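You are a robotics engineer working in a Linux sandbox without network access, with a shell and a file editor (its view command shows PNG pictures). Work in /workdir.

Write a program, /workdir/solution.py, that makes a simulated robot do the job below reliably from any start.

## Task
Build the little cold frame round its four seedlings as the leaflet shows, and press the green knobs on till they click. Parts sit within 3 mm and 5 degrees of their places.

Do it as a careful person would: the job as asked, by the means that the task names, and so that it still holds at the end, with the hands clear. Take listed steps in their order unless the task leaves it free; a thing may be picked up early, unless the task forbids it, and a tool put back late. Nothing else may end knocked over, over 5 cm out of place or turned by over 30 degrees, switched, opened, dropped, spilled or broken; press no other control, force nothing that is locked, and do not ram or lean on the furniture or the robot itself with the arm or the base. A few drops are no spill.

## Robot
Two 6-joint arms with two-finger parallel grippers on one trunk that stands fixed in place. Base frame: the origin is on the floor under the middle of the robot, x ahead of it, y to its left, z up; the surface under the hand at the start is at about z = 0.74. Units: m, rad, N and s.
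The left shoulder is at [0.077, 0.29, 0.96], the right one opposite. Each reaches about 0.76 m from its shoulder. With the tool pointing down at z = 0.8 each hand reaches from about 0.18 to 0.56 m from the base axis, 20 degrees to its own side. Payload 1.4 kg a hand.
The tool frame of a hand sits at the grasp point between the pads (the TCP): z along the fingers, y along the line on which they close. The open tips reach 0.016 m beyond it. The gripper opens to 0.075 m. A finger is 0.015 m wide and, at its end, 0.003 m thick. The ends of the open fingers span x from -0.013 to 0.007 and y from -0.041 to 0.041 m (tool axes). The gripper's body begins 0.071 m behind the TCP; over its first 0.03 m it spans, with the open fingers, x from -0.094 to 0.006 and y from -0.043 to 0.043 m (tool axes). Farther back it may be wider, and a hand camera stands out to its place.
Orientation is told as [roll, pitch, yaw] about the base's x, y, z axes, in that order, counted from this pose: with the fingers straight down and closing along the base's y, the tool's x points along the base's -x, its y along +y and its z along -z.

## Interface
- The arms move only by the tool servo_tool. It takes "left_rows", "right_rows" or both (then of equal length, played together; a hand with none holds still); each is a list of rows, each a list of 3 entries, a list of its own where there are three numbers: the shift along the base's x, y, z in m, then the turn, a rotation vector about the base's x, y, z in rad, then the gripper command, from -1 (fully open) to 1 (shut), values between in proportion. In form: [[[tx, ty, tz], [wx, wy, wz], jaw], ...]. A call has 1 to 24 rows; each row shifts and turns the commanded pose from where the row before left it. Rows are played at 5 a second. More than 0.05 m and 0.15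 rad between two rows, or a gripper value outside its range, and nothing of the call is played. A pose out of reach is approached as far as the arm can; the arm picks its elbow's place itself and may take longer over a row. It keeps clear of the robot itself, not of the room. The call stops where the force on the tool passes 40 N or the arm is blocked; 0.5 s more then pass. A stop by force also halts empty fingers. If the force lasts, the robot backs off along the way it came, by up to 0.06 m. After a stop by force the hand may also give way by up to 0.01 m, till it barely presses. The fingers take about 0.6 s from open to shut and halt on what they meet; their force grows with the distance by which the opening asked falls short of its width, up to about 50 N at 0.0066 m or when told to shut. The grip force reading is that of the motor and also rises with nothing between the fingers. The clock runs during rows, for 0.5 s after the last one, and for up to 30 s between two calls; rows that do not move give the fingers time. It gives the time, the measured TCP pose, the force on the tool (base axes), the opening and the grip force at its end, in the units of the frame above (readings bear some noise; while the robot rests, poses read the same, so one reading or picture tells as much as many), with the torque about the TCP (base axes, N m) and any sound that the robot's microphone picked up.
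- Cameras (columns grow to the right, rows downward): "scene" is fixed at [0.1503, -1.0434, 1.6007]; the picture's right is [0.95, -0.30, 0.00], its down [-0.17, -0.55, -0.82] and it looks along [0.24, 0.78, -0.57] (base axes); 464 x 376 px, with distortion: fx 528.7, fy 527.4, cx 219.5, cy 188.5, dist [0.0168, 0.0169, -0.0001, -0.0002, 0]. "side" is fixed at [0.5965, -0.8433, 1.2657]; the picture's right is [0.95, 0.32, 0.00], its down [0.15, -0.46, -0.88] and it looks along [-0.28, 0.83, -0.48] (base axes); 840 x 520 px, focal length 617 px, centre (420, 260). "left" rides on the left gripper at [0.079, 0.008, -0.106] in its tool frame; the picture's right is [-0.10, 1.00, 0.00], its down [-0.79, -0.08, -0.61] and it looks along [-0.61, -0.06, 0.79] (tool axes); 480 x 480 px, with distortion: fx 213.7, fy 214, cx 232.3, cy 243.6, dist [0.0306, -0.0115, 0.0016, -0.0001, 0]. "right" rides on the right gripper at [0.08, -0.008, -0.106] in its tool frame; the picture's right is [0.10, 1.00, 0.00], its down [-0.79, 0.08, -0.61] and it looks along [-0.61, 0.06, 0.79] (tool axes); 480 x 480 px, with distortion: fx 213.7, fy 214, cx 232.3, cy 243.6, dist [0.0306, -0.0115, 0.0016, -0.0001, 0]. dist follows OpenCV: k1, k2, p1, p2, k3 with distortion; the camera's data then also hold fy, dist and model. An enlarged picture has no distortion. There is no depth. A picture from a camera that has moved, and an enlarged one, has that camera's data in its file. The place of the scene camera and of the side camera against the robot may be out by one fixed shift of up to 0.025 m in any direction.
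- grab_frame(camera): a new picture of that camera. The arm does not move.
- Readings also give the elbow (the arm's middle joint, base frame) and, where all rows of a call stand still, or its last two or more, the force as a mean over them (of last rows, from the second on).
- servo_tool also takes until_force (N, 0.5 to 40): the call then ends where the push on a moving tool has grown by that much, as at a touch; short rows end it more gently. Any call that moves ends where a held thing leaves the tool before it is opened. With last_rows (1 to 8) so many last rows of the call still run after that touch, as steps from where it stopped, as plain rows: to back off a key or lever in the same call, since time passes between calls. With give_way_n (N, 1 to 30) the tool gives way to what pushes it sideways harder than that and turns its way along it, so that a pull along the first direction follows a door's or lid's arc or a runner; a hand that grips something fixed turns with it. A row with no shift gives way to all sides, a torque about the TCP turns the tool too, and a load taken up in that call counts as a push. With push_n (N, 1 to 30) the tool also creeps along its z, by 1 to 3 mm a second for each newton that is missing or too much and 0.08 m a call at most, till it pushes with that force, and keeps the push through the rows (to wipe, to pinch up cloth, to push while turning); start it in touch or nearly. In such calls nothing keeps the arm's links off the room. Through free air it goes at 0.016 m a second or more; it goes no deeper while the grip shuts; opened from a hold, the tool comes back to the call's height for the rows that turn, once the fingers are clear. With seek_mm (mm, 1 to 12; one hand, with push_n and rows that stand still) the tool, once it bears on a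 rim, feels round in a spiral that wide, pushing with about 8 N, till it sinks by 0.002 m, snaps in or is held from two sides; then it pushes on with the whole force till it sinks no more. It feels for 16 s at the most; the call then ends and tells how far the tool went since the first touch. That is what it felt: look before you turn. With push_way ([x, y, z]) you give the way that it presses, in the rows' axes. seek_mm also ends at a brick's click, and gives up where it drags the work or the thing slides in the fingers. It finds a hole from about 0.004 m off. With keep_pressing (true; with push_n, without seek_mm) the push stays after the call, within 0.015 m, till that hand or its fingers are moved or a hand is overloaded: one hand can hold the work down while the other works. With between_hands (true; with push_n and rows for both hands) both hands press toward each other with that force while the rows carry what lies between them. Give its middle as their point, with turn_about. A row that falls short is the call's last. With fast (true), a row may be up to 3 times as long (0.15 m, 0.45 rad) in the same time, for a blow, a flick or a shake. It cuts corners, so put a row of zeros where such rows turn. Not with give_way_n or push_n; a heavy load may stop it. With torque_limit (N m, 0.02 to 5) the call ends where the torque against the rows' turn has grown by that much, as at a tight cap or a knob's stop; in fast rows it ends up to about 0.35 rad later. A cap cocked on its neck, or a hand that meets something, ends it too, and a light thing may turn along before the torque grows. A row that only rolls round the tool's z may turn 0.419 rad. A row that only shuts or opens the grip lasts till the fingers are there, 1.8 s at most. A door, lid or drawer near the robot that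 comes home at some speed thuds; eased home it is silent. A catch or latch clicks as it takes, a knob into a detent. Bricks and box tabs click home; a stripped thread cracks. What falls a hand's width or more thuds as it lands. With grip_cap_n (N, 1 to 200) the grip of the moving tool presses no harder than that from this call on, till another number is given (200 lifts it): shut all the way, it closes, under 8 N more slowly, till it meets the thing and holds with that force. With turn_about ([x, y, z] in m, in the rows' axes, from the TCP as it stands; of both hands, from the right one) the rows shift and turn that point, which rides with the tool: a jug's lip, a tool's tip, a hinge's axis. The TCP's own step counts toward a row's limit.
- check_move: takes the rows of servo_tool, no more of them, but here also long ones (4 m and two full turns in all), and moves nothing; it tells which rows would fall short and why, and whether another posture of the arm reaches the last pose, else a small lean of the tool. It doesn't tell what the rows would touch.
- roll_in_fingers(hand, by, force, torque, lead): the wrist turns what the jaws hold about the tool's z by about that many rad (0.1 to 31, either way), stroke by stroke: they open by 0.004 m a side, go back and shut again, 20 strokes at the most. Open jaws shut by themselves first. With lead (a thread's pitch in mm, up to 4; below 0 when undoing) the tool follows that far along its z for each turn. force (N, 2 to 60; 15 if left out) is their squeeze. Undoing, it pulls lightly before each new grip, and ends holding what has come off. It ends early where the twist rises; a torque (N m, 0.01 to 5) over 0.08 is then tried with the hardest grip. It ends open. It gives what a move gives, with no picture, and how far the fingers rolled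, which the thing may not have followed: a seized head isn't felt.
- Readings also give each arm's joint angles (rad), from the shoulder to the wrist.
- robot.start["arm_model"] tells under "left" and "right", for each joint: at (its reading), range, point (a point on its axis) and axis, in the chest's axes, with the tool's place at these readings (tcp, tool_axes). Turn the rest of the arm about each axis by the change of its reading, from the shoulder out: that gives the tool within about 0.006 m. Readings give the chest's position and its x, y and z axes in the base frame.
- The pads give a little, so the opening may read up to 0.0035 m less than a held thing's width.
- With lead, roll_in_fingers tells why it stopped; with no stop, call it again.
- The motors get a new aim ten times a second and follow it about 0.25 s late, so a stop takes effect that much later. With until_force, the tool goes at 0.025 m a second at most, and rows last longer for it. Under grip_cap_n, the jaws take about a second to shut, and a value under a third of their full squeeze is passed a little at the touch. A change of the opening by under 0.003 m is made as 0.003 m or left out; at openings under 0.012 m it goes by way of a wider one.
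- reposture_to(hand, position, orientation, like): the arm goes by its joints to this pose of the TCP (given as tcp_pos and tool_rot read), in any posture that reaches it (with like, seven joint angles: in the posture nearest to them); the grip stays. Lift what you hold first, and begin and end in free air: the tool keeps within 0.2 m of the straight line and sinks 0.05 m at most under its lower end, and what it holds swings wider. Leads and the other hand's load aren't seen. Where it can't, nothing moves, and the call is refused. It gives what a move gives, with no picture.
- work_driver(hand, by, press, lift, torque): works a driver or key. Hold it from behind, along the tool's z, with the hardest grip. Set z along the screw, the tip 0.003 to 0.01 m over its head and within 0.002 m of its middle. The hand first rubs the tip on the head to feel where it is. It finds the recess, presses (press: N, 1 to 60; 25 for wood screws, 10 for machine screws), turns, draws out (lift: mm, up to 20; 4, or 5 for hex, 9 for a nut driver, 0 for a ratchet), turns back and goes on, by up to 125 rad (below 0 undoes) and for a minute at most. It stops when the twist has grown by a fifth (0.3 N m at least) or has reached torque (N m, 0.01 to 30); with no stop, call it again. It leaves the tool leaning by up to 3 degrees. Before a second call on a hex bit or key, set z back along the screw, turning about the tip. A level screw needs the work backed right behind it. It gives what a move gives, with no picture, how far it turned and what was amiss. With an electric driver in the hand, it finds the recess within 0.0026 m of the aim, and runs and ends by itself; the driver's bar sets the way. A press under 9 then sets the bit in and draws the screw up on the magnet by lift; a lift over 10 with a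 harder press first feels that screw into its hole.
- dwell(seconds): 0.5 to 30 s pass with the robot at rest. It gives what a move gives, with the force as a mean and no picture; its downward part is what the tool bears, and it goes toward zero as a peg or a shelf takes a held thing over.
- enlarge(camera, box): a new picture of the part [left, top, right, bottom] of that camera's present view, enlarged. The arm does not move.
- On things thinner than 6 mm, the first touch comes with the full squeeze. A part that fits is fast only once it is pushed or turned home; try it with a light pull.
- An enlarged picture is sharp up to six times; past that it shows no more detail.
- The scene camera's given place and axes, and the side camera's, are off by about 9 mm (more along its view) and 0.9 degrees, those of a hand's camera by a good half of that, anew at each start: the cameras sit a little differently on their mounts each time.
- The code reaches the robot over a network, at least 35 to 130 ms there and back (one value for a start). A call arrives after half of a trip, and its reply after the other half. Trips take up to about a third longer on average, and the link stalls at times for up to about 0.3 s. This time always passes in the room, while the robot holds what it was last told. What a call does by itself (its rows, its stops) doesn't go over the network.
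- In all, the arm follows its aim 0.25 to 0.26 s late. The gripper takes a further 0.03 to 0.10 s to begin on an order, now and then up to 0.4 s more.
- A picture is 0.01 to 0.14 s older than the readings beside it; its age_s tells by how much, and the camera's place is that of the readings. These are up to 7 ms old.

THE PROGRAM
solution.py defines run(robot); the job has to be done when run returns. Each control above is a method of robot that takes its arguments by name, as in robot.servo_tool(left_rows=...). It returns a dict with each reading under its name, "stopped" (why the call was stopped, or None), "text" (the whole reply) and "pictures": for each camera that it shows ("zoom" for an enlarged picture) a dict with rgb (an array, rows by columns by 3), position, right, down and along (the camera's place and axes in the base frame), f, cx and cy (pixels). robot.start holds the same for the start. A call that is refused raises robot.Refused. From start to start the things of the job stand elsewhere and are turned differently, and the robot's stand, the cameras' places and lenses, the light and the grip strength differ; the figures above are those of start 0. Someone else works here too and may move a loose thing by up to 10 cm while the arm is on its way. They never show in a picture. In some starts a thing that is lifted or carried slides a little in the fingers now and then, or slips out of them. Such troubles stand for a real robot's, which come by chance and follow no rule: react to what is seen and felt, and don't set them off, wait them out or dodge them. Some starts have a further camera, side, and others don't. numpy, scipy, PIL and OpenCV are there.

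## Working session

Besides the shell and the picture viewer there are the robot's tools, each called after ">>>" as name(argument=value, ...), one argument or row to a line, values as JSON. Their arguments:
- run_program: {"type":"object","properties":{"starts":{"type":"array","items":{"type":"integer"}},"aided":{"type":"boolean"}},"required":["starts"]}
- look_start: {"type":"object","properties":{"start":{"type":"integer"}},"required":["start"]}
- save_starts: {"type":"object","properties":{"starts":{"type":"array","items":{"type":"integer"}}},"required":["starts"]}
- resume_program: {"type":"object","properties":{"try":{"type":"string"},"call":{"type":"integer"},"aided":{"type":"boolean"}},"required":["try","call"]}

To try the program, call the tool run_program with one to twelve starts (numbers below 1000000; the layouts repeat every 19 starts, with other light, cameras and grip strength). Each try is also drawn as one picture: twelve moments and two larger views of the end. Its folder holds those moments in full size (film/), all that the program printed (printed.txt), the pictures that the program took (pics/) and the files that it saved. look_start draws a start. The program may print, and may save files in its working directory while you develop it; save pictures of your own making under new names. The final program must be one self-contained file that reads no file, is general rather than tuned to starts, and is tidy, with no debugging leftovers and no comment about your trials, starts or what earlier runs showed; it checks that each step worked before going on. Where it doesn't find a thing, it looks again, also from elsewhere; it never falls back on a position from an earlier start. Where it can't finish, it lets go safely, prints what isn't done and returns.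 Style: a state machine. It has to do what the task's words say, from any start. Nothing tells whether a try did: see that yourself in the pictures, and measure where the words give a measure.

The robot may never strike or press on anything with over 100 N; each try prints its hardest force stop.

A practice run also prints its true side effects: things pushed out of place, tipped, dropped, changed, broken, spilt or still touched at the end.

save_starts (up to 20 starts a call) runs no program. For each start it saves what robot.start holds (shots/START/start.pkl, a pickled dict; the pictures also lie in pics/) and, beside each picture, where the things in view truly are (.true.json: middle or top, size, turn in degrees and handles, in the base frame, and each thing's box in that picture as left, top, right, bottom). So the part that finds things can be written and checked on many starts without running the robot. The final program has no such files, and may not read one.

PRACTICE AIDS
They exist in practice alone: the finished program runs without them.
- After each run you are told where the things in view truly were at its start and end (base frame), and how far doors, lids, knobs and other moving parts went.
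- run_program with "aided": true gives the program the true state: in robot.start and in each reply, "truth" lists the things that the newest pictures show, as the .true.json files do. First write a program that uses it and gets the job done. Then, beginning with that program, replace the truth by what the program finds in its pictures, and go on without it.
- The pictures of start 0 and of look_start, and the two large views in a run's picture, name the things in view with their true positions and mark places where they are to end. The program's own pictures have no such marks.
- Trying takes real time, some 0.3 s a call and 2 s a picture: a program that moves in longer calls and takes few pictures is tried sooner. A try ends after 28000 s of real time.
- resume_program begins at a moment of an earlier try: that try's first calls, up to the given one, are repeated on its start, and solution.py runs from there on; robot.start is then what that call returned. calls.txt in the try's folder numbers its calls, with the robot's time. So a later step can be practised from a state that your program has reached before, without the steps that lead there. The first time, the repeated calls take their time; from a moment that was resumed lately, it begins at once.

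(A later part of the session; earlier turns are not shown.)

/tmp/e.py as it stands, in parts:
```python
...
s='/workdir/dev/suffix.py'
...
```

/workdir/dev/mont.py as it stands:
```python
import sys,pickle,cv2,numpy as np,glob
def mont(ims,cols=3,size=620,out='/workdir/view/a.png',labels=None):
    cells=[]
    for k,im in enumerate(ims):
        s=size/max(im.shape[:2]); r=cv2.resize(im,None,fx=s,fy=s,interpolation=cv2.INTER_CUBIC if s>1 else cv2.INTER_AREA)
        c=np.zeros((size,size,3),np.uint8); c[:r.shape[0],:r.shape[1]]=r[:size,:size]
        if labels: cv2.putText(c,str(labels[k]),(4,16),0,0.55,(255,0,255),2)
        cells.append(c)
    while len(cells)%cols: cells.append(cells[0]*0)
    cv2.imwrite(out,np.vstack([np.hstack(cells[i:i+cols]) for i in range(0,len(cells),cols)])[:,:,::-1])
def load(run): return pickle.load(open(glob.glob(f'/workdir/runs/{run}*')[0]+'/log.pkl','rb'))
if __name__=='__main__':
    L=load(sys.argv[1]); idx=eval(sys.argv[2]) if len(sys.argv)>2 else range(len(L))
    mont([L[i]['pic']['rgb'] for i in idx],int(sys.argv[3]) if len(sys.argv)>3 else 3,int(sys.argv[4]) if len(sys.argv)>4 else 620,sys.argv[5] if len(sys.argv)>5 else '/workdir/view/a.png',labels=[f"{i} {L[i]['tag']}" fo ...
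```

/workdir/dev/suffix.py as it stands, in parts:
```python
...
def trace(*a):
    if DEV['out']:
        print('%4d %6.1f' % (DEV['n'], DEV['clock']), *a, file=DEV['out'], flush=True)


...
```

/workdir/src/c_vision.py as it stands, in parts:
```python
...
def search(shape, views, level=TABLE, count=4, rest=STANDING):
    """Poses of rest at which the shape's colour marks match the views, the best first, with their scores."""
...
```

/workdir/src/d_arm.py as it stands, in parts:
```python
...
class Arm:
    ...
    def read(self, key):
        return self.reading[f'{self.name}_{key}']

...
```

```bash
cd /workdir/dev; cat tr.sh util.py suffix.py build.py ed.py; du -sh ../runs/* | sort -h | tail -20
```

```text
#!/bin/bash
# tr.sh run from to : compact trace
awk -v a=${2:-0} -v b=${3:-99999} '$1>=a && $1<=b' /workdir/runs/$1/trace.txt | sed -E "s/stopped in row [0-9]+ \((left|right) hand\): the force on the tool changed.*/STOP/; s/\{'until_force': ([0-9.]+)\}/u\1/; s/ +/ /g; s/^ //; s/^([0-9]+) [0-9.]+ /\1 /" | cut -c1-${W:-150}
import sys,time,glob,pickle; sys.path.insert(0,'/workdir/src')
import importlib,os
_last=sorted(glob.glob('/workdir/src/[a-z]_*.py'))[-1]
globals().update({k:v for k,v in vars(importlib.import_module(os.path.basename(_last)[:-3])).items() if not k.startswith('__')})
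from mont import mont
import truth
exec(open('/workdir/dev/suffix.py').read())
def log(run):
    f=open(glob.glob(f'/workdir/runs/{run}')[0]+'/log.pkl','rb'); L=[]
    while True:
        try: L.append(pickle.load(f))
        except EOFError: return L
def data(run): return pickle.load(open(glob.glob(f'/workdir/runs/{run}')[0]+'/data.pkl','rb'))
def loadfit(run,k):
    fr,th,vs,ot=load(f'/workdir/runs/{run}/fits/{k:04d}.pkl')
    for v in vs: v.rgb=v.picture['rgb'].astype(np.float32)
    return fr,th,vs,ot
def crop(view,points,size=620,things=(),others=(),pad=8):
    p=view.project(np.array(points))[0]; c=(p.min(0)+p.max(0))/2; h=np.ptp(p,axis=0).max()/2+pad; s=size/(2*h)
    M=np.array([[s,0,(h-c[0])*s],[0,s,(h-c[1])*s]]); im=cv2.warpAffine(view.picture['rgb'],M,(size,size),flags=cv2.INTER_CUBIC)
    for k,t in enumerate(things):
        e=visible_edges(t,view,others)
        for q in view.project(carry(t.pose,e[:,:3]))[0]:
            cv2.circle(im,tuple(np.clip((M@np.r_[q,1])*8,-1e5,1e5).astype(int)),8,(255,0,255) if k==0 else (0,90,255),-1,cv2.LINE_AA,3)
    return im
def rectify(view,pose,xr,zr,y=0,res=8):
    X,Z=np.meshgrid(np.arange(xr[0],xr[1],1/res),np.arange(zr[1],zr[0],-1/res))
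    p=view.project(carry(pose,np.stack([X,0*X+y,Z],-1).reshape(-1,3)*MM))[0].reshape(X.shape+(2,)).astype(np.float32)
    im=cv2.remap(view.picture['rgb'],p,None,cv2.INTER_CUBIC)
    for x in range(int(xr[0])//10*10,int(xr[1]),10): cv2.line(im,(int((x-xr[0])*res),0),(int((x-xr[0])*res),14),(255,0,0)); cv2.putText(im,str(x),(int((x-xr[0])*res),26),0,.4,(255,0,0))
    for z in range(int(zr[0])//10*10,int(zr[1]),10): cv2.line(im,(0,int((zr[1]-z)*res)),(14,int((zr[1]-z)*res)),(255,0,0)); cv2.putText(im,str(z),(14,int((zr[1]-z)*res)),0,.4,(255,0,0))
    return im
def loadjob(run,n):
    name,n,job=load(f'/workdir/runs/{run}/snaps/{n}.pkl')
    for a in job.arms:
        if not hasattr(a,'first_joints'): a.errors[GIVE]-=USUAL_GIVE
        e,a.errors=a.errors,0*a.errors; a.postures=a.sample_postures(); a.errors=e; a.hand.__dict__.setdefault('doubt', Hand(a.hand.pose, a.joints[2]).doubt)
    job.__dict__.setdefault('ways_home',{})
    return job
def say(m): return m and '%s %s g%.0f -> %s L%.0f'%(m.arm.name,m.thing.kind,180-lean(m.grasp)/DEG,(m.seat.pose[:3,3]*1000).round(),lean(m.seat.pose)/DEG)
def picture(run,call):
    calls=[int(l.split()[0]) for l in open(f'/workdir/runs/{run}/calls.txt') if 'enlarge' in l]
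    p=sorted((p for p in glob.glob(f'/workdir/runs/{run}/pics/*.png') if '/000_' not in p),key=lambda p:int(os.path.basename(p).split('_')[0]))[calls.index(call)]
    d=json.load(open(p[:-3]+'json')); d['rgb']=cv2.imread(p)[...,::-1].copy(); return d


# ---- development harness ----
import os, pickle, time, sys, builtins, traceback, json, resource
np.set_printoptions(precision=2, suppress=True, linewidth=190)
DEV = dict(n=0, k=0, clock=0.0, out=None, fits=[], job=None)


def trace(*a):
    if DEV['out']:
        print('%4d %6.1f' % (DEV['n'], DEV['clock']), *a, file=DEV['out'], flush=True)


class Recorder:
    def __init__(self, robot):
        self.r, self.start, self.Refused = robot, robot.start, robot.Refused

    def __getattr__(self, name):
        def call(**kw):
            drop = DEV.get('drop')
            if drop and name == 'servo_tool' and drop[0].name + '_rows' in kw and drop[1] in [f.name for f in traceback.extract_stack()]:
                key, DEV['drop'] = drop[0].name + '_rows', None
                k = int(drop[2] * max(len(kw[key]) - 2, 0))
                rows = kw[key][:k] + [[r[0], r[1], 1 - 2 * (HANDLING[drop[0].held.kind].width + 0.012) / OPEN] for r in kw[key][k:k + 2]]
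                self.r.servo_tool(**{key: rows})
                reply = self.r.servo_tool(**{key: [[[0, 0, 0], [0, 0, 0], rows[-1][2]]] * 2 + [[[0, 0, 0], [0, 0, 0], 1]] * 3})
                reply['stopped'] = 'test: the held thing left the tool'
                DEV['n'] += 1
            else:
                reply = getattr(self.r, name)(**kw)
            DEV['n'] += 1
            DEV['clock'] = reply.get('clock', DEV['clock'])
            if name != 'enlarge':
                h = 'left' if 'left_rows' in kw else 'right'
                odd = [l for l in reply['text'].split('\n') if not l.startswith(('left', 'right', 'chest', 'clock', 'truth', 'stopped', 'heard'))] + [(k, reply[k]) for k in reply if not k.startswith(('left', 'right', 'chest', 'clock', 'truth', 'stopped', 'text', 'pictures'))]
                opts = {k: v for k, v in kw.items() if not k.endswith('rows')}
                if opts or reply['stopped'] or odd or DEV.get('all') or sys._getframe(3).f_code.co_name in ('grip', 'bear'):
                    trace('   ', h[0], len(kw.get(h + '_rows', [])), 'rows', opts, 'at', (np.array(reply[h + '_tcp_pos']) * 1000).round(1).tolist(), 'F', reply[h + '_wrist_force'],
                          'w %.1f' % (reply[h + '_width'] * 1000), 'g', reply[h + '_grasp_force'], (reply['stopped'] or '')[:75], odd or '')
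            return reply
        return call


def overlay(view, things, others=(), scale=1):
    im = cv2.resize((view.rgb * (0.7 + 0.3 * view.clear[..., None])).astype(np.uint8), None, fx=scale, fy=scale, interpolation=cv2.INTER_CUBIC)
    for k, t in enumerate(things):
        e = visible_edges(t, view, [o for o in others if o.kind != t.kind or norm(o.pose[:3, 3] - t.pose[:3, 3]) > .012])
        if len(e):
            for p in view.project(carry(t.pose, e[:, :3]))[0]:
                cv2.circle(im, tuple(np.clip((p + .5) * scale * 8 - 4, -1e5, 1e5).astype(int)), 5, (255, 0, 255) if k == 0 else (0, 90, 255), -1, cv2.LINE_AA, 3)
    return im


class Saver(pickle.Pickler):
    def persistent_id(self, o):
        if isinstance(o, Recorder): return ('robot',)
        if isinstance(o, Trouble): return ('trouble', str(o), getattr(o, 'thing', None))
        if isinstance(o, Shape):
            for k, s in [*SHAPES.items(), ('finger', FINGER), ('palm', PALM), ('unseen', UNSEEN.shape), ('stand', STAND.shape)]:
                if s is o: return ('shape', k)
        if isinstance(o, type) and o.__name__ in globals() and globals()[o.__name__] is o: return ('class', o.__name__)
        if isinstance(o, np.ndarray) and o.ndim == 2 and o.shape[1] == 6 and len(o) > 3000: return ('none',)
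        if isinstance(o, np.ndarray) and o.ndim >= 2 and o.shape[:2] == (480, 480) and o.dtype == np.float32 and o.ndim == 3: return ('none',)
        if isinstance(o, dict) and 'leaf' in o and 'pale' in o: return ('none',)


class Loader(pickle.Unpickler):
    robot = None
    def persistent_load(self, p):
        if p[0] == 'robot': return self.robot
        if p[0] == 'trouble': return Trouble(p[1], p[2])
        if p[0] == 'shape': return {**SHAPES, 'finger': FINGER, 'palm': PALM, 'unseen': UNSEEN.shape, 'stand': STAND.shape}[p[1]]
        if p == ('class', 'Lost'): return lambda *a: Lost.__new__(Lost, *a)
        if p[0] == 'class': return globals()[p[1]]


def load(path, robot=None):
    l = Loader(open(path, 'rb')); l.robot = robot
    return l.load()


def instrument():
    global fit
    plain = fit
    def logged(freedoms, things, views, others=(), **kw):
        who = sys._getframe(1).f_code.co_name
        k = 1
        while who in ('observe', 'match', '<listcomp>'): k += 1; who = sys._getframe(k).f_code.co_name
        quiet = who in ('sight_base', 'spot', 'sight_fingers', 'best_fit', '<lambda>')
        before = [n.offset for n in freedoms]
        if not quiet:
            DEV['k'] += 1
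            with open('fits/%04d.pkl' % DEV['k'], 'wb') as f: Saver(f).dump((freedoms, things, views, list(others)))
        shares = plain(freedoms, things, views, others, **kw)
        if not quiet:
            moved = ['%s %.1f/%.1f' % (getattr(n, 'kind', 'hand')[:5], norm(untwist(inverse(b) @ n.offset)[:3]) * 1000, norm(untwist(inverse(b) @ n.offset)[3:]) / DEG) for n, b in zip(freedoms, before)]
            trace('  fit', DEV['k'], who, things[0].kind, shares, *moved)
            cv2.imwrite('fits/%04d.jpg' % DEV['k'], np.hstack([overlay(v, things, others) for v in views[:3]])[..., ::-1])
        return shares
    fit = logged
    global best_fit
    plain_best = best_fit
    def logged_best(node, starts, freedoms, things, views, others, *a):
        k = 1
        while (who := sys._getframe(k).f_code.co_name) in ('observe', 'match'): k += 1
        before = inverse(views[0].pose) @ things[0].pose
        if who == 'examine':
            DEV['k'] += 1
            with open('fits/%04d.pkl' % DEV['k'], 'wb') as f: Saver(f).dump((freedoms, things, views, list(others)))
        shares = plain_best(node, starts, freedoms, things, views, others, *a)
        d = untwist(inverse(before) @ inverse(views[0].pose) @ things[0].pose)
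        if who in ('examine', 'find_again') or norm(d[:3]) > .003 or norm(d[3:]) > .05:
            if who != 'examine': DEV['k'] += 1
            trace('  JUMP', DEV['k'], who, things[0].kind, shares, '%.1f/%.1f' % (norm(d[:3]) * 1000, norm(d[3:]) / DEG), things[0].pose[:3, 3] * 1000, things[0].pose[:3, 2])
            cv2.imwrite('fits/%04d.jpg' % DEV['k'], np.hstack([overlay(v, things, others) for v in views[:3]])[..., ::-1])
        return shares
    best_fit = logged_best
    def wrap(name):
        method = getattr(Job, name)
        def state(self):
            m = self.move
            trace('STATE', name, *(['mem', resource.getrusage(resource.RUSAGE_SELF).ru_maxrss >> 10] if name == 'choose' else []), *([m.arm.name, m.thing.kind, m.thing.pose[:3, 3] * 1000, 'to', m.seat and (m.seat.pose[:3, 3] * 1000).round(), 'tilt %.0f' % (180 - lean(m.grasp) / DEG)] if name == 'grasp' else []))
            with open('snaps/%d.pkl' % DEV['n'], 'wb') as f: Saver(f).dump((name, DEV['n'], self))
            if name == 'choose' and self.seats and any(k in STOP_AFTER and not self.free_seats(k) and self.unchecked[0][-1] != k for k in self.seats): return None
            if name == 'carry' and m.seat in self.seats[m.thing.kind]:
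                n = len(self.seats[m.thing.kind]) - len(self.free_seats(m.thing.kind))
                rng = np.random.default_rng()
                if n in DROPS.get(m.thing.kind, []):
                    DROPS[m.thing.kind].remove(n)
                    DEV['drop'] = (m.arm, 'travel' if rng.random() < .8 else 'align', rng.random())
            try: return method(self)
            except Trouble as t:
                trace('TROUBLE', t); print(DEV['n'], name, end=' '); raise
        state.__name__ = name
        setattr(Job, name, state)
    for name in STATES:
        if hasattr(Job, name): wrap(name)
    def after(name, note):
        method = getattr(Job, name)
        def noted(self, *a, **k):
            r = method(self, *a, **k); note(self, r, *a); return r
        setattr(Job, name, noted)
    def note_measure(self, r, *a):
        t = self.move.thing; e = step_between(self.goal.pose, t.pose)
        trace('      off', e[:3] * 1000, e[3:] / DEG, 'miss %.1f' % (level_miss(t, self.goal.pose) * 1000))
    after('measure', note_measure)
    def note_travel(self, r, arm, joints):
        d = norm((arm.hand.pose - arm.frames(joints)[3])[:3, 3])
        if not r or d > .025: trace('  TRAVEL', arm.name, sys._getframe(2).f_code.co_name, r, 'short %.0f' % (d * 1000))
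    after('travel', note_travel)
    after('park', lambda self, r, arm: sys._getframe(2).f_code.co_name == 'travel' and trace('  PARK by travel', arm.name, r, bool(arm.held)))
    glide = Arm.glide
    def noted_glide(self, steps, **k):
        a = self.frames(self.joints)[3]; r = glide(self, steps, **k)
        with open('glides.txt', 'a') as f: print(DEV['n'], self.side, int(bool(r)), *np.round(np.array(steps)[-1] * 1000, 2), *np.round(step_between(a, self.frames(self.joints)[3]) * 1000, 2), file=f)
        return r
    Arm.glide = noted_glide
    def note_cal(self, r, sightings, tips):
        trace('  calibrate', r.round(1), self.base.pose[:2, 3] * 1000)
        pickle.dump(([(a.name, q, s) for a, q, s in sightings], {a.name: t for a, t in tips.items()}, {a.name: a.given_mount for a in self.arms}), open('cal.pkl', 'wb'))
    after('calibrate', note_cal)
    seek = Job.seek
    def noted_seek(self, thing, views, others):
        with open('fits/seek%d.pkl' % DEV['n'], 'wb') as f: Saver(f).dump((self, thing, views, others))
        r = seek(self, thing, views, others)
        trace('  seek', thing.kind, r, thing.pose[:3, 3] * 1000, 'lean %.0f' % (lean(thing.pose) / DEG), bool(thing.parent)); return r
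    Job.seek = noted_seek
    take = Spots.take_best
    def noted_take(self, *a):
        r = take(self, *a); trace('  green', r[0] * 1000, '%.2f' % r[1]); return r
    Spots.take_best = noted_take
    after('spot', lambda self, r, kind, *a: trace('  spot', kind, [(t.pose[:2, 3] * 1000).round().tolist() for t in self.all(kind)]))


STATES = 'wake survey choose grasp slide carry insert press release verify recover lay_down inspect give_up finish'.split()
STOP_AFTER, RESUME, AT, DROPS = [], None, None, {}


def run(robot):
    os.makedirs('fits', exist_ok=True); os.makedirs('snaps', exist_ok=True)
    DEV['out'] = open('trace.txt', 'w'); t0 = time.time()
    instrument()
    robot = Recorder(robot)
    if RESUME:
        paths = [p if '/' in p else '/workdir/runs/%s/snaps/%s.pkl' % tuple(p.split(':')) for p in RESUME.split()]
        name, DEV['n'], job = min((load(p, robot) for p in paths), key=lambda s: abs(max(a.reading['clock'] for a in s[2].arms) - robot.start['clock']))
        for arm in job.arms:
            if not hasattr(arm, 'first_joints'): arm.errors[GIVE] -= USUAL_GIVE; arm.first_joints = None
            errors, arm.errors = arm.errors, 0 * arm.errors
            arm.postures = arm.sample_postures(); arm.errors = errors
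        for k, v in dict(origin=None, anchor=None, troubles=[], surveys=1, surveyed=True, unpressed=[], failures=[], shifts=collections.Counter(), grooves=collections.defaultdict(float), lost=[], clicked={s for s in job.seats.get('knob', []) if s.part}, put_aside=set(), ways_home={}, table=None, unchecked=[u for u in [['pot'], ['pot', 'post'], ['lid']] if not job.seats or job.free_seats(u[-1])]).items():
            job.__dict__.setdefault(k, v)
        for a in job.arms: a.__dict__.setdefault('heard', ''); a.hand.__dict__.setdefault('doubt', Hand(a.hand.pose, a.joints[2]).doubt)
        if job.table is None and job.all('leaflet'): job.outline_table()
        job.wake = getattr(job, AT or name)
    else:
        job = Job(robot)
    DEV['job'] = job
    try:
        job.run()
    except Exception:
        traceback.print_exc(file=sys.stdout, limit=-4)
    print('done', {k: sum(s.part is not None for s in v) for k, v in job.seats.items()}, 'cpu %.0f mem %d' % (time.process_time(), resource.getrusage(resource.RUSAGE_SELF).ru_maxrss >> 10))
import glob,re,sys
src=''.join(re.sub(r'^from [a-z]_\w+ import \*\n','\n',open(f).read()) for f in sorted(glob.glob('/workdir/src/[a-z]_*.py')))
for extra in sys.argv[1:]: src+=(extra+'\n') if '=' in extra else open(f'/workdir/dev/{extra}.py').read()
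open('/workdir/solution.py','w').write(src); compile(src,'solution.py','exec'); print(src.count('\n'),'lines')
import os; os.system(sys.executable+' /workdir/dev/lint.py')
def sub(p,a,b):
    p='/workdir/src/'+[f for f in __import__('os').listdir('/workdir/src') if f.startswith(p+'_')][0] if len(p)==1 else p
    s=open(p).read(); assert a in s,(p,a); open(p,'w').write(s.replace(a,b))
def cut(p,a,b,new):
    p='/workdir/src/'+[f for f in __import__('os').listdir('/workdir/src') if f.startswith(p+'_')][0] if len(p)==1 else p
    s=open(p).read(); i=s.index(a); j=s.index(b,i+1) if b else len(s); open(p,'w').write(s[:i]+new+s[j:])
7.2M	../runs/058_start145
7.2M	../runs/062_start150
7.2M	../runs/065_start162
7.2M	../runs/066_start175
7.2M	../runs/066_start180
7.3M	../runs/062_start146
7.3M	../runs/065_start168
7.3M	../runs/065_start169
7.3M	../runs/066_start181
7.3M	../runs/074_start260
7.4M	../runs/062_start151
7.4M	../runs/066_start174
7.6M	../runs/062_start154
7.6M	../runs/065_start165
642M	../runs/074_start210
693M	../runs/074_start222
727M	../runs/074_start213
873M	../runs/074_start211
893M	../runs/074_start241
963M	../runs/074_start209
```

```bash
cd /workdir/dev; W=170 bash tr.sh 074_start222 826 1060 | grep -v "^[0-9]* fit" | head -170
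```

```text
826 off [ 0.8 -0.53 0.66] [-1.56 1.22 -0.12] miss 1.0
826 STATE press
827 l 3 rows {} at [393.3, 149.7, 894.5] F [1.7, 0.7, 5.4] w 20.1 g 57.3 
828 l 3 rows {} at [393.4, 150.2, 893.4] F [-0.6, 0.7, 7.2] w 20.1 g 57.1 
829 l 3 rows {} at [393.5, 150.3, 892.6] F [-0.5, 1.8, 14.2] w 20.1 g 56.9 
830 l 3 rows {} at [392.7, 151.1, 891.3] F [1.5, 0.0, 20.0] w 20.1 g 57.4 [('heard', 'snap')]
831 l 4 rows {} at [393.4, 150.8, 892.7] F [1.2, 0.8, 9.5] w 20.1 g 56.9 
832 l 3 rows {} at [393.2, 149.3, 893.8] F [0.2, 0.7, 2.6] w 20.1 g 57.0 
832 STATE release
833 l 1 rows {} at [395.4, 148.6, 893.3] F [0.9, 0.0, -0.2] w 28.2 g 0.0 
834 STATE verify
836 off [ 0.61 -0.04 0.22] [ 0.06 0.51 -0. ] miss 0.6
836 STATE choose mem 558
836 STATE grasp right knob [ 450.31 -120.12 739.36] to [521. -32. 871.] tilt 30
839 r 4 rows u12 at [447.3, -123.4, 759.0] F [-0.2, 0.1, 1.2] w 38.1 g 0.1 
840 r 1 rows u12 at [445.9, -123.8, 758.1] F [0.4, 0.1, 1.0] w 38.1 g 0.1 
841 r 1 rows u12 at [444.7, -122.8, 757.1] F [-0.5, -0.3, 0.3] w 38.1 g 0.0 
842 r 1 rows u12 at [445.5, -123.2, 757.6] F [-0.2, -0.9, -0.3] w 38.1 g 0.0 
844 r 1 rows u12 at [448.1, -123.2, 761.3] F [0.1, 0.3, -1.1] w 38.1 g 0.2 
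845 r 1 rows u12 at [448.6, -122.8, 762.8] F [1.6, 0.0, -0.8] w 38.1 g 0.0 
846 r 1 rows u12 at [446.0, -122.7, 760.9] F [-0.4, 0.8, -1.4] w 38.1 g 0.0 
847 r 1 rows u12 at [445.9, -122.5, 761.0] F [0.0, -0.8, -0.7] w 38.1 g 0.1 
849 r 1 rows u12 at [445.9, -124.9, 760.6] F [-0.3, 0.1, 0.4] w 38.1 g 0.1 
850 r 1 rows u12 at [448.7, -123.7, 762.2] F [-0.9, -0.3, 0.6] w 38.1 g 0.0 
851 r 1 rows u12 at [448.2, -123.7, 761.7] F [-0.9, 1.3, 0.9] w 38.1 g 0.1 
852 r 1 rows u12 at [446.1, -123.6, 760.6] F [-1.2, -0.2, -0.2] w 38.1 g 0.0 
854 r 1 rows {'grip_cap_n': 200} at [446.2, -124.3, 760.7] F [-1.4, 0.1, 1.4] w 20.1 g 57.2 
855 STATE carry
858 STATE insert
860 off [ 2.77 -1.48 36.76] [-0.4 -0.6 0.15] miss 3.1
861 r 2 rows u10 at [515.4, -40.7, 906.2] F [2.0, 0.4, -0.3] w 20.1 g 57.4 
862 r 1 rows u10 at [519.0, -38.6, 909.5] F [0.1, -0.9, 0.7] w 20.1 g 57.3 
863 r 1 rows u10 at [518.5, -37.8, 909.2] F [-2.5, -2.0, -0.1] w 20.1 g 57.5 
864 r 1 rows u10 at [519.6, -37.2, 909.6] F [0.7, -0.2, 0.0] w 20.1 g 56.7 
866 off [-2.81 0.98 16.65] [-0.34 0.88 -0.14] miss 3.0
867 r 1 rows u10 at [520.3, -38.5, 904.6] F [2.0, 1.1, 0.0] w 20.1 g 57.1 
868 r 1 rows u10 at [520.8, -37.6, 905.6] F [2.4, 1.1, 0.0] w 20.1 g 57.1 
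869 r 1 rows u10 at [519.8, -37.1, 905.7] F [1.9, 1.0, -0.2] w 20.1 g 56.8 
870 r 1 rows u10 at [522.1, -37.4, 909.4] F [-1.0, -0.7, -0.5] w 20.1 g 57.1 
872 off [-0.5 2.15 16.92] [ 1.27 -1.55 -0.14] miss 2.2
873 r 1 rows u10 at [522.7, -39.6, 907.6] F [-3.1, -0.9, 0.1] w 20.1 g 57.3 
874 r 1 rows u10 at [523.1, -39.7, 906.9] F [-2.3, -1.2, -0.2] w 20.1 g 56.9 
875 r 1 rows u10 at [523.2, -41.0, 906.8] F [1.1, 1.1, -0.4] w 20.1 g 56.8 
876 r 1 rows u10 at [521.6, -41.9, 904.1] F [1.7, 0.5, 0.1] w 20.1 g 56.9 
878 off [-1.75 -3.12 10.81] [-0.43 0.87 0.09] miss 3.6
879 r 1 rows u10 at [522.1, -39.7, 907.1] F [0.5, 0.6, -0.1] w 20.1 g 57.1 
881 off [-0. -2.58 13.81] [ 0.25 -0.33 -0.45] miss 2.6
882 r 1 rows u10 at [523.5, -37.1, 911.8] F [-2.5, -0.8, -1.0] w 20.1 g 57.5 
883 r 1 rows u10 at [522.7, -37.2, 909.8] F [-3.4, -0.4, -0.8] w 20.1 g 56.8 
884 r 1 rows u10 at [520.3, -36.8, 907.7] F [1.7, 0.6, 0.8] w 20.1 g 56.9 
885 r 1 rows u10 at [520.4, -37.1, 907.7] F [0.4, 0.6, 0.0] w 20.1 g 56.8 
887 off [-1.32 0.26 14.6 ] [-0.19 0.48 0.06] miss 1.3
888 r 1 rows u8 at [523.4, -35.5, 902.4] F [-0.1, -0.1, 4.7] w 20.1 g 57.2 
889 r 1 rows u8 at [529.4, -34.7, 905.2] F [-0.5, -0.2, 0.7] w 20.1 g 57.2 STOP
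891 off [ 8.25 3.02 13.5 ] [-0.95 -0.93 -0.45] miss 8.8
894 off [ 5.57 2. 24.29] [-2.02 0.59 -0.42] miss 5.9
895 r 1 rows u10 at [519.3, -39.0, 907.0] F [2.7, 1.9, 0.7] w 20.1 g 57.0 
896 r 1 rows u10 at [519.6, -39.5, 907.7] F [1.1, 1.5, 0.0] w 20.1 g 56.8 
897 r 1 rows u10 at [520.9, -39.1, 909.0] F [-0.9, -0.8, -0.5] w 20.1 g 57.0 
898 r 1 rows u10 at [522.7, -38.1, 909.2] F [1.0, 0.6, 1.0] w 20.1 g 57.1 
900 off [-0.1 2.3 16.97] [ 1.43 -1.73 0.18] miss 2.3
901 r 1 rows u10 at [522.1, -39.2, 907.8] F [-2.4, -2.2, -0.9] w 20.1 g 57.3 
902 r 1 rows u10 at [523.2, -39.8, 907.5] F [-2.7, -2.5, -1.0] w 20.1 g 56.5 
903 r 1 rows u10 at [521.4, -41.4, 904.4] F [-0.5, -0.3, 0.6] w 20.1 g 56.8 
904 r 1 rows u10 at [522.4, -41.4, 905.1] F [-1.7, -1.1, -0.5] w 20.1 g 57.2 
906 off [-1.19 -1.52 12.73] [-0.3 0.51 -0.06] miss 1.9
907 r 1 rows u10 at [522.7, -40.5, 905.2] F [1.3, 1.5, -0.2] w 20.1 g 57.2 
909 off [ 0.17 -1.88 12.1 ] [-0.32 -0.1 -0.24] miss 1.9
910 r 1 rows u10 at [522.2, -40.1, 908.1] F [-2.0, -1.0, 0.0] w 20.1 g 56.9 
911 r 1 rows u10 at [522.2, -39.4, 908.5] F [0.6, 0.5, 0.1] w 20.1 g 56.9 
912 r 1 rows u10 at [522.6, -38.6, 909.3] F [-2.3, -0.4, 0.3] w 20.1 g 57.5 
913 r 1 rows u10 at [522.8, -38.8, 909.3] F [-2.0, -0.8, 0.5] w 20.1 g 57.4 
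915 off [ 0.87 -0.81 17.22] [-0.02 -0.45 0.1 ] miss 1.2
916 r 1 rows u10 at [520.9, -38.9, 907.3] F [0.8, -0.2, 1.9] w 20.1 g 56.8 
917 r 1 rows u10 at [520.8, -38.9, 907.3] F [-0.1, 0.6, 0.7] w 20.1 g 56.5 
918 r 1 rows u10 at [520.2, -38.9, 906.3] F [0.4, 0.4, 0.5] w 20.1 g 56.7 
919 r 1 rows u10 at [520.3, -38.9, 905.7] F [-1.8, -1.4, -0.8] w 20.1 g 56.5 
921 off [-1.81 -0.4 13.42] [-0.2 1.09 0.01] miss 1.9
922 r 1 rows u8 at [521.4, -37.0, 898.2] F [0.6, -0.4, 0.3] w 19.8 g 56.5 
923 r 1 rows u8 at [524.3, -35.8, 893.0] F [0.5, 0.3, 5.3] w 19.8 g 56.8 
925 off [1.33 1.36 0.78] [-0.3 1.77 -0.19] miss 1.9
925 STATE press
926 r 3 rows {} at [522.9, -36.9, 892.9] F [1.6, 0.5, 5.4] w 19.8 g 57.4 
927 r 5 rows {} at [522.5, -37.9, 891.4] F [-2.3, -0.8, 7.8] w 19.8 g 56.9 
928 r 4 rows {} at [523.3, -38.6, 889.7] F [-0.6, -1.1, 14.6] w 19.8 g 57.0 
929 r 4 rows {} at [522.5, -38.7, 888.2] F [-2.7, -1.8, 18.4] w 19.8 g 57.2 
930 r 4 rows {} at [521.3, -39.1, 884.2] F [-2.4, -2.6, 22.1] w 20.1 g 56.8 [('heard', 'snap')]
931 r 6 rows {} at [522.5, -38.0, 889.7] F [-1.8, -0.8, 7.8] w 20.1 g 57.1 
932 r 4 rows {} at [522.3, -38.5, 891.5] F [0.1, -0.4, 2.3] w 20.1 g 56.8 
932 STATE release
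933 r 1 rows {} at [513.9, -43.1, 887.8] F [-0.1, 0.0, 0.0] w 28.2 g 0.0 
934 STATE verify
936 off [0.11 0.33 0.45] [-0.18 -0.32 0. ] miss 0.3
936 STATE choose mem 558
936 STATE grasp right knob [ 502.14 -186.56 740. ] to [394. -32. 871.] tilt 20
939 r 4 rows u12 at [499.4, -190.0, 757.9] F [-0.6, 0.8, 0.9] w 38.1 g 0.1 
940 r 1 rows u12 at [499.3, -189.2, 756.7] F [-1.2, 0.2, 0.3] w 38.1 g 0.0 
941 r 1 rows u12 at [501.1, -187.1, 758.3] F [0.1, 0.0, -0.1] w 38.1 g 0.1 
942 r 1 rows u12 at [501.3, -187.2, 758.7] F [0.2, -0.6, -0.3] w 38.1 g 0.0 
944 r 1 rows {'grip_cap_n': 200} at [501.3, -187.3, 758.7] F [0.0, -0.5, 0.3] w 19.8 g 57.1 
945 STATE carry
949 STATE insert
951 off [ 2.26 0.13 37.86] [ 1.08 -3.95 0.93] miss 2.3
952 r 2 rows u10 at [394.9, -40.0, 908.9] F [0.1, 1.0, 1.1] w 19.8 g 57.0 
953 r 1 rows u10 at [394.9, -39.0, 905.4] F [-0.9, -1.3, -0.4] w 19.8 g 56.9 
954 r 1 rows u10 at [395.1, -37.5, 904.6] F [2.0, 1.7, 0.8] w 19.8 g 57.0 
956 off [-0.56 -0.49 14.86] [ 0.61 -0.03 -0.29] miss 0.7
957 r 1 rows u8 at [395.2, -37.3, 895.0] F [-0.1, -0.2, 1.2] w 19.8 g 57.7 
958 r 1 rows u8 at [396.3, -36.6, 890.1] F [0.5, 0.7, 7.5] w 19.8 g 56.9 
960 off [0.44 0.15 1.59] [ 2.25 -3.11 -0.38] miss 0.5
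960 STATE press
961 r 3 rows {} at [395.9, -36.2, 889.8] F [-1.7, -0.8, 1.7] w 19.8 g 56.6 
962 r 4 rows {} at [395.7, -36.6, 889.2] F [-2.1, -0.7, 7.3] w 19.8 g 57.5 
963 r 4 rows {} at [395.2, -36.8, 888.2] F [0.6, -0.4, 16.1] w 19.8 g 56.9 
964 r 3 rows {} at [395.3, -37.4, 887.8] F [-1.7, -1.3, 16.6] w 19.8 g 56.5 
965 r 3 rows {} at [395.4, -38.1, 886.7] F [-1.6, -0.3, 22.1] w 19.8 g 57.5 
966 r 3 rows {} at [393.6, -38.1, 884.4] F [-1.5, -1.6, 25.4] w 19.8 g 57.5 
967 r 3 rows {} at [392.7, -38.4, 881.4] F [-1.0, -0.2, 26.3] w 19.8 g 56.7 
968 r 3 rows {} at [393.0, -39.3, 879.8] F [0.0, -1.3, 31.7] w 19.8 g 56.7 
969 r 3 rows {} at [393.0, -38.4, 879.4] F [-1.8, -2.1, 32.0] w 19.8 g 57.0 
970 r 3 rows {} at [393.2, -38.7, 878.8] F [-0.7, -0.9, 37.5] w 19.8 g 56.6 
971 r 4 rows {} at [394.7, -37.2, 882.0] F [-1.8, -2.1, 25.1] w 19.8 g 57.3 
972 r 4 rows {} at [396.3, -36.4, 886.9] F [-2.0, -1.8, 20.1] w 19.8 g 57.1 
973 r 4 rows {} at [396.8, -36.0, 888.4] F [-1.8, -1.7, 9.9] w 19.8 g 57.1 
974 r 3 rows {} at [396.3, -34.5, 889.5] F [-1.9, -0.9, 0.9] w 19.8 g 56.6 
974 STATE release
975 r 1 rows {} at [396.8, -34.1, 889.2] F [-1.1, -0.6, 0.3] w 27.6 g 0.1 
976 STATE verify
978 off [0.33 0.36 0.52] [0.07 0.18 0. ] miss 0.5
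978 STATE choose mem 558
978 STATE grasp right knob [393.69 -33.01 871.34] to [393. -33. 871.] tilt 20
982 r 4 rows u12 at [391.8, -37.9, 894.3] F [0.0, -0.3, 1.3] w 37.8 g 0.1 
983 r 1 rows u12 at [392.1, -37.2, 892.4] F [-0.7, -1.3, -0.2] w 37.8 g 0.1 
984 r 1 rows u12 at [394.3, -34.7, 893.0] F [-2.6, -2.0, -0.4] w 37.8 g 0.1 
985 r 1 rows u12 at [393.3, -37.3, 892.7] F [1.1, 0.6, -0.1] w 37.8 g 0.1 
987 r 1 rows {'grip_cap_n': 200} at [392.8, -37.2, 892.3] F [0.5, 0.0, 0.8] w 20.1 g 57.0 
987 STATE press
988 r 3 rows {} at [392.2, -37.0, 891.5] F [1.5, 0.9, 5.4] w 20.1 g 56.5 
989 r 4 rows {} at [392.0, -36.9, 890.9] F [0.9, 0.8, 8.1] w 20.1 g 57.1 
990 r 3 rows {} at [392.8, -38.0, 890.1] F [-0.2, -0.8, 16.5] w 20.1 g 56.9 
991 r 3 rows {} at [391.5, -37.3, 889.4] F [-0.4, 0.7, 17.9] w 20.1 g 57.4 
992 r 3 rows {} at [392.2, -38.2, 888.4] F [-2.2, -0.3, 22.0] w 20.1 g 57.3 
993 r 3 rows {} at [390.5, -38.7, 885.9] F [-2.0, -0.2, 24.6] w 20.1 g 56.5 
994 r 3 rows {} at [390.4, -39.7, 882.2] F [-1.2, -0.9, 27.9] w 20.1 g 56.8 
995 r 3 rows {} at [390.5, -38.6, 881.1] F [-1.6, -2.0, 33.1] w 19.8 g 57.0 
996 r 3 rows {} at [390.5, -38.3, 880.7] F [-3.3, -2.4, 34.4] w 19.8 g 57.0 
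997 r 3 rows {} at [390.8, -37.6, 880.7] F [-2.0, -2.1, 34.9] w 19.8 g 56.6 
998 r 5 rows {} at [392.9, -36.0, 885.6] F [-2.1, -2.3, 24.4] w 19.8 g 57.6 
999 r 4 rows {} at [393.8, -35.2, 889.3] F [-1.5, -2.0, 16.2] w 19.8 g 57.0 
1000 r 4 rows {} at [395.1, -36.0, 891.0] F [-0.8, -0.7, 3.4] w 19.8 g 56.9 
1001 r 3 rows {} at [395.0, -36.0, 891.4] F [-1.3, -1.6, 0.3] w 19.8 g 57.4 
1001 STATE release
1002 r 1 rows {} at [394.0, -35.7, 891.6] F [0.7, -0.3, 0.2] w 27.9 g 0.1 
1003 STATE choose mem 558
1003 STATE grasp left knob [394.17 -31.2 870.51] to [393. -32. 871.] tilt 20
1007 l 4 rows u12 at [390.8, -40.1, 897.8] F [-0.1, -1.4, 0.3] w 38.1 g 0.2 
1008 l 1 rows u12 at [390.8, -40.1, 897.8] F [1.0, 0.5, -0.2] w 38.1 g 0.0 
1009 l 1 rows u12 at [391.0, -38.4, 895.2] F [-1.3, 1.2, 0.1] w 38.1 g 0.0 
1010 l 1 rows u12 at [390.2, -39.6, 895.6] F [0.7, 0.3, 0.1] w 38.1 g 0.0 
1012 l 1 rows u12 at [391.7, -41.3, 899.4] F [-1.3, 1.5, -0.8] w 38.1 g 0.1 
1013 l 1 rows u12 at [388.8, -40.2, 898.7] F [0.0, 2.2, -1.0] w 38.1 g 0.1 
1014 l 1 rows u12 at [389.8, -40.0, 899.1] F [-1.0, 0.6, -1.2] w 38.1 g 0.0 
1016 l 1 rows {'grip_cap_n': 200} at [389.7, -40.1, 899.2] F [-0.5, 1.1, -0.7] w 20.1 g 57.1 
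1016 STATE press
1017 l 4 rows {} at [390.4, -39.1, 898.4] F [-1.1, -1.7, 6.2] w 20.1 g 56.7 
1018 l 3 rows {} at [388.7, -40.3, 897.6] F [-0.4, 0.0, 9.2] w 20.1 g 56.8 
1019 l 3 rows {} at [389.0, -40.0, 896.4] F [-1.7, 0.2, 12.1] w 20.1 g 57.2 
1020 l 3 rows {} at [389.4, -39.9, 895.2] F [-1.1, 0.6, 18.1] w 20.1 g 57.5 
1021 l 3 rows {} at [388.2, -39.0, 893.0] F [-1.1, 0.0, 23.6] w 20.1 g 56.8 
1022 l 3 rows {} at [388.5, -38.6, 891.7] F [-0.1, 0.9, 25.2] w 20.1 g 56.8 
```

```bash
cd /workdir/runs/074_start222; ls; ls film; cat printed.txt
```

```text
cal.pkl
calls.txt
film
film.png
fits
glides.txt
printed.txt
snaps
solution.py
trace.txt
00_0s.png
01_35s.png
02_87s.png
03_131s.png
04_189s.png
05_297s.png
06_412s.png
07_632s.png
08_742s.png
09_874s.png
10_1080s.png
11_1231s.png
Not done: a knob may be loose.
done {'pot': 4, 'post': 4, 'short pane': 2, 'long pane': 2, 'frame': 1, 'knob': 4, 'lid': 2} cpu 155 mem 558
```

```bash
cd /workdir/runs/074_start222; grep -n "heard" trace.txt | cut -c1-200; sed -n 955,965p calls.txt | cut -c1-250; cd ../../dev; W=170 bash tr.sh 074_start222 1022 1062 | grep -v "^[0-9]* fit" | head -60; cat fv.py
```

```text
815: 830  875.9     l 3 rows {} at [392.7, 151.1, 891.3] F [1.5, 0.0, 20.0] w 20.1 g 57.4  [('heard', 'snap')]
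916: 930  957.6     r 4 rows {} at [521.3, -39.1, 884.2] F [-2.4, -2.6, 22.1] w 20.1 g 56.8  [('heard', 'snap')]
1078:1081 1142.3     l 3 rows {} at [522.5, 152.6, 892.8] F [-1.7, 1.4, 21.7] w 20.1 g 57.6  ['stops so far: 1, the hardest at 42 N', ('heard', 'snap'), ('stops so far', '1, the hardest at 42 N')]
955 993.5 s enlarge
956 993.6 s enlarge
957 994.9 s servo_tool
958 995.7 s servo_tool
959 995.8 s enlarge
960 995.8 s enlarge
961 997.3 s servo_tool
962 998.7 s servo_tool
963 1000.0 s servo_tool
964 1001.2 s servo_tool
965 1002.4 s servo_tool
1022 l 3 rows {} at [388.5, -38.6, 891.7] F [-0.1, 0.9, 25.2] w 20.1 g 56.8 
1023 l 3 rows {} at [386.9, -39.2, 887.8] F [-1.9, 1.5, 25.6] w 20.1 g 57.0 
1024 l 3 rows {} at [387.5, -39.1, 886.1] F [-1.8, 1.0, 30.6] w 20.1 g 57.1 
1025 l 3 rows {} at [387.5, -39.4, 882.3] F [-3.0, 2.8, 30.3] w 20.1 g 57.5 
1026 l 3 rows {} at [387.4, -38.9, 880.5] F [-2.1, 2.5, 34.4] w 20.5 g 56.9 
1027 l 5 rows {} at [390.8, -39.8, 885.4] F [-2.5, 2.1, 25.1] w 20.5 g 56.7 
1028 l 5 rows {} at [391.2, -41.9, 890.4] F [-2.2, 1.4, 16.7] w 20.5 g 56.9 
1029 l 4 rows {} at [391.0, -43.0, 892.9] F [-1.0, 0.5, 3.9] w 20.5 g 56.7 
1030 l 3 rows {} at [391.4, -42.4, 893.6] F [-1.1, 1.1, 1.6] w 20.5 g 57.5 
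1030 STATE release
1031 l 1 rows {} at [389.6, -39.1, 892.7] F [-0.4, 0.4, -0.1] w 28.5 g 0.0 
1032 STATE choose mem 558
1032 STATE grasp right knob [393.21 -32.6 870.32] to [392. -32. 871.] tilt 30
1036 r 4 rows u12 at [395.8, -36.4, 893.1] F [-0.3, -0.4, 0.0] w 37.8 g 0.0 
1037 r 1 rows u12 at [394.6, -38.0, 890.6] F [0.6, 0.7, 0.0] w 37.8 g 0.0 
1038 r 1 rows u12 at [394.7, -37.9, 891.6] F [2.0, 1.5, 0.2] w 37.8 g 0.0 
1039 r 1 rows u12 at [394.8, -37.7, 891.3] F [1.3, 1.3, -0.4] w 37.8 g 0.0 
1041 r 1 rows {'grip_cap_n': 200} at [394.5, -37.2, 891.2] F [-0.2, 0.2, 0.4] w 20.1 g 57.0 
1041 STATE press
1042 r 4 rows {} at [394.6, -38.4, 890.4] F [-0.9, 0.1, 2.4] w 20.1 g 56.8 
1043 r 4 rows {} at [393.7, -37.3, 889.1] F [-1.4, -0.8, 9.6] w 20.1 g 57.0 
1044 r 4 rows {} at [395.1, -38.5, 888.4] F [-0.9, -0.2, 14.5] w 20.1 g 57.1 
1045 r 4 rows {} at [394.9, -37.5, 887.4] F [-3.4, -1.8, 20.3] w 20.1 g 57.0 
1046 r 3 rows {} at [393.2, -38.1, 884.9] F [-2.6, -2.0, 22.9] w 20.1 g 56.9 
1047 r 3 rows {} at [392.6, -39.8, 881.3] F [-2.6, -1.9, 23.4] w 20.1 g 57.1 
1048 r 4 rows {} at [391.6, -38.6, 879.8] F [-2.4, -2.9, 29.7] w 20.1 g 56.6 
1049 r 3 rows {} at [391.4, -38.2, 877.7] F [-4.6, -4.3, 30.7] w 20.1 g 56.4 
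1050 r 3 rows {} at [397.6, -34.8, 887.2] F [-5.1, -4.6, 14.6] w 20.1 g 56.6 stopped in row 3 (right hand): the force on the tool passed its limit at 42 ['stops so far: 1
1051 r 5 rows {} at [397.8, -34.2, 889.3] F [-1.2, -1.6, 4.9] w 20.1 g 56.6 ['stops so far: 1, the hardest at 42 N', ('stops so far', '1, the hardest at 42 N')]
1052 r 3 rows {} at [398.2, -33.9, 890.5] F [-0.6, 0.5, 0.1] w 20.1 g 57.3 ['stops so far: 1, the hardest at 42 N', ('stops so far', '1, the hardest at 42 N')]
1052 STATE release
1053 r 1 rows {} at [402.1, -31.7, 892.6] F [-1.8, -0.4, -0.3] w 28.2 g 0.1 ['stops so far: 1, the hardest at 42 N', ('stops so far', '1, the hardest at 42 N')]
1054 r 2 rows {} at [402.6, -31.4, 927.8] F [-0.9, 0.1, -1.2] w 28.2 g 0.0 ['stops so far: 1, the hardest at 42 N', ('stops so far', '1, the hardest at 42 N')]
1054 STATE choose mem 558
1054 STATE grasp left knob [573.13 250.98 740. ] to [525. 157. 871.] tilt 20
1055 l 10 rows {} at [572.7, 251.6, 834.7] F [-1.3, -1.0, 0.9] w 38.4 g 0.0 ['stops so far: 1, the hardest at 42 N', ('stops so far', '1, the hardest at 42 N')]
1057 l 4 rows u12 at [574.9, 250.0, 769.5] F [-0.1, 0.3, -0.1] w 38.4 g 0.1 ['stops so far: 1, the hardest at 42 N', ('stops so far', '1, the hardest at 42 N')]
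1058 l 1 rows u12 at [574.5, 248.9, 766.5] F [-1.9, 0.7, 0.8] w 38.4 g 0.0 ['stops so far: 1, the hardest at 42 N', ('stops so far', '1, the hardest at 42 N')]
1060 l 1 rows {'grip_cap_n': 200} at [576.0, 248.5, 767.1] F [2.3, 0.8, 3.7] w 20.1 g 57.5 ['stops so far: 1, the hardest at 42 N', ('stops so far', '1, the hardest at 42
1061 l 4 rows {} at [573.8, 248.5, 832.5] F [0.7, -0.4, -0.8] w 20.1 g 57.5 ['stops so far: 1, the hardest at 42 N', ('stops so far', '1, the hardest at 42 N')]
1061 STATE carry
import sys,cv2,numpy as np
ims=[cv2.imread('/workdir/runs/%s/fits/%04d.jpg'%(sys.argv[1],int(k))) for k in sys.argv[2:]]
cells=[im[:,i:i+480] for im in ims for i in range(0,im.shape[1],480)]
cols=4 if len(cells)>4 else 2
while len(cells)%cols: cells.append(cells[0]*0)
out=np.vstack([np.hstack(cells[i:i+cols]) for i in range(0,len(cells),cols)])
if cols==2: out=cv2.resize(out,None,fx=1.6,fy=1.6,interpolation=cv2.INTER_CUBIC)
cv2.imwrite('/workdir/view/a.png',out)
```

```bash
cd /workdir/runs; python - <<'E'
import glob,re
# distribution of the force at snap, per run
for r in sorted(glob.glob('07[1-4]_start*')+glob.glob('06[5-9]_start*')):
    try: L=open(r+'/trace.txt').read().split('\n')
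    except: continue
    out=[]
    for i,l in enumerate(L):
        if 'snap' in l and 'heard' in l:
            m=re.search(r'F \[(.*?)\]',l); m0=re.search(r'F \[(.*?)\]',L[i-1])
            out.append('%s(%s)'%(m.group(1).split(',')[2].strip(), m0.group(1).split(',')[2].strip() if m0 else '-'))
    n=sum('STATE press' in l for l in L)
    if n: print(r,n,*out)
E
```

```text
065_start158 4 14.6(9.6) -1.6(0.8) 10.0(7.7) 14.2(9.6)
065_start159 4 21.4(14.2) 20.1(14.3) 6.9(6.0) 10.4(9.6)
065_start160 4 16.6(14.9) 18.7(13.1) 0.1(1.4) 14.8(10.2)
065_start161 4 18.3(15.0) 18.7(15.2) 19.3(14.0) -1.3(0.7)
065_start162 4 19.8(12.7) 18.8(14.5) -1.1(0.7) 17.5(12.7)
065_start163 4 17.7(14.1) 16.2(15.7) 24.7(20.9) 16.0(10.1)
065_start164 4 11.4(8.7) -1.7(0.8) 19.5(14.8) 13.4(8.7)
065_start165 4 17.9(14.8) 14.0(8.9) 0.6(0.7) 16.9(9.9)
065_start167 4 25.8(20.5) 11.2(10.7) -1.0(0.2) 13.6(7.7)
065_start168 4 20.3(13.6) 13.6(9.0) 18.3(13.7) 16.2(10.8)
065_start169 4 4.1(1.6) 20.9(19.6) 21.7(17.9) 20.6(15.4)
066_start170 4 20.6(14.7) 25.1(23.3) 8.0(5.6) 18.6(12.6)
066_start171 6 9.9(8.4) 23.3(17.5) -1.4(0.7) 22.2(18.6)
066_start172 4 15.8(13.2) 27.5(25.4) 12.1(9.6) 16.1(10.9)
066_start173 4 17.2(14.6) 12.3(10.2) 21.2(21.8) 18.6(14.4)
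066_start174 4 21.3(18.5) 16.5(12.0) 16.8(16.6) 0.2(0.0)
066_start175 4 21.0(15.0) 17.5(11.1) 17.5(13.6) 17.4(11.4)
066_start176 4 17.6(13.2) 17.7(13.9) 25.7(21.5) 22.5(16.7)
066_start177 4 14.7(8.9) 21.8(19.3) -1.3(0.6) 16.8(12.7)
066_start178 4 18.5(14.4) 13.1(8.0) 12.9(10.0) 23.6(23.6)
066_start179 4 17.3(14.4) 13.1(11.5) 14.8(10.1) -1.1(0.6)
066_start180 4 13.6(8.6) 26.1(21.0) 17.5(17.0) 23.8(17.0)
066_start181 4 22.2(19.3) 9.0(6.5) 17.9(13.8) 15.7(15.2)
074_start208 4 -1.5(1.0) 10.2(9.3) 18.7(14.6) 17.8(12.2)
074_start210 4 17.8(15.3) -1.8(0.7) 16.4(15.5) 16.3(7.6)
074_start211 3 19.7(15.7) 20.8(20.1) -1.7(0.5)
074_start212 4 19.1(17.0) 22.3(17.1) 24.3(24.1) 3.0(0.8)
074_start213 4 18.9(12.4) 0.1(-0.2) 11.7(7.2) 11.3(5.2)
074_start214 4 18.9(11.1) 20.4(25.8) 21.6(21.6) 19.4(14.5)
074_start215 4 20.9(14.2) -1.1(0.7) -1.6(-0.6) 15.2(13.1)
074_start216 4 20.4(14.4) 22.7(18.7) 18.4(13.7) 15.7(12.4)
074_start222 7 20.0(14.2) 22.1(18.4) 21.7(17.9)
074_start241 3 10.7(11.9) 18.2(16.5) 17.6(11.4)
074_start260 4 22.9(16.9) 13.0(5.0) 11.3(6.4) 21.5(18.5)
```

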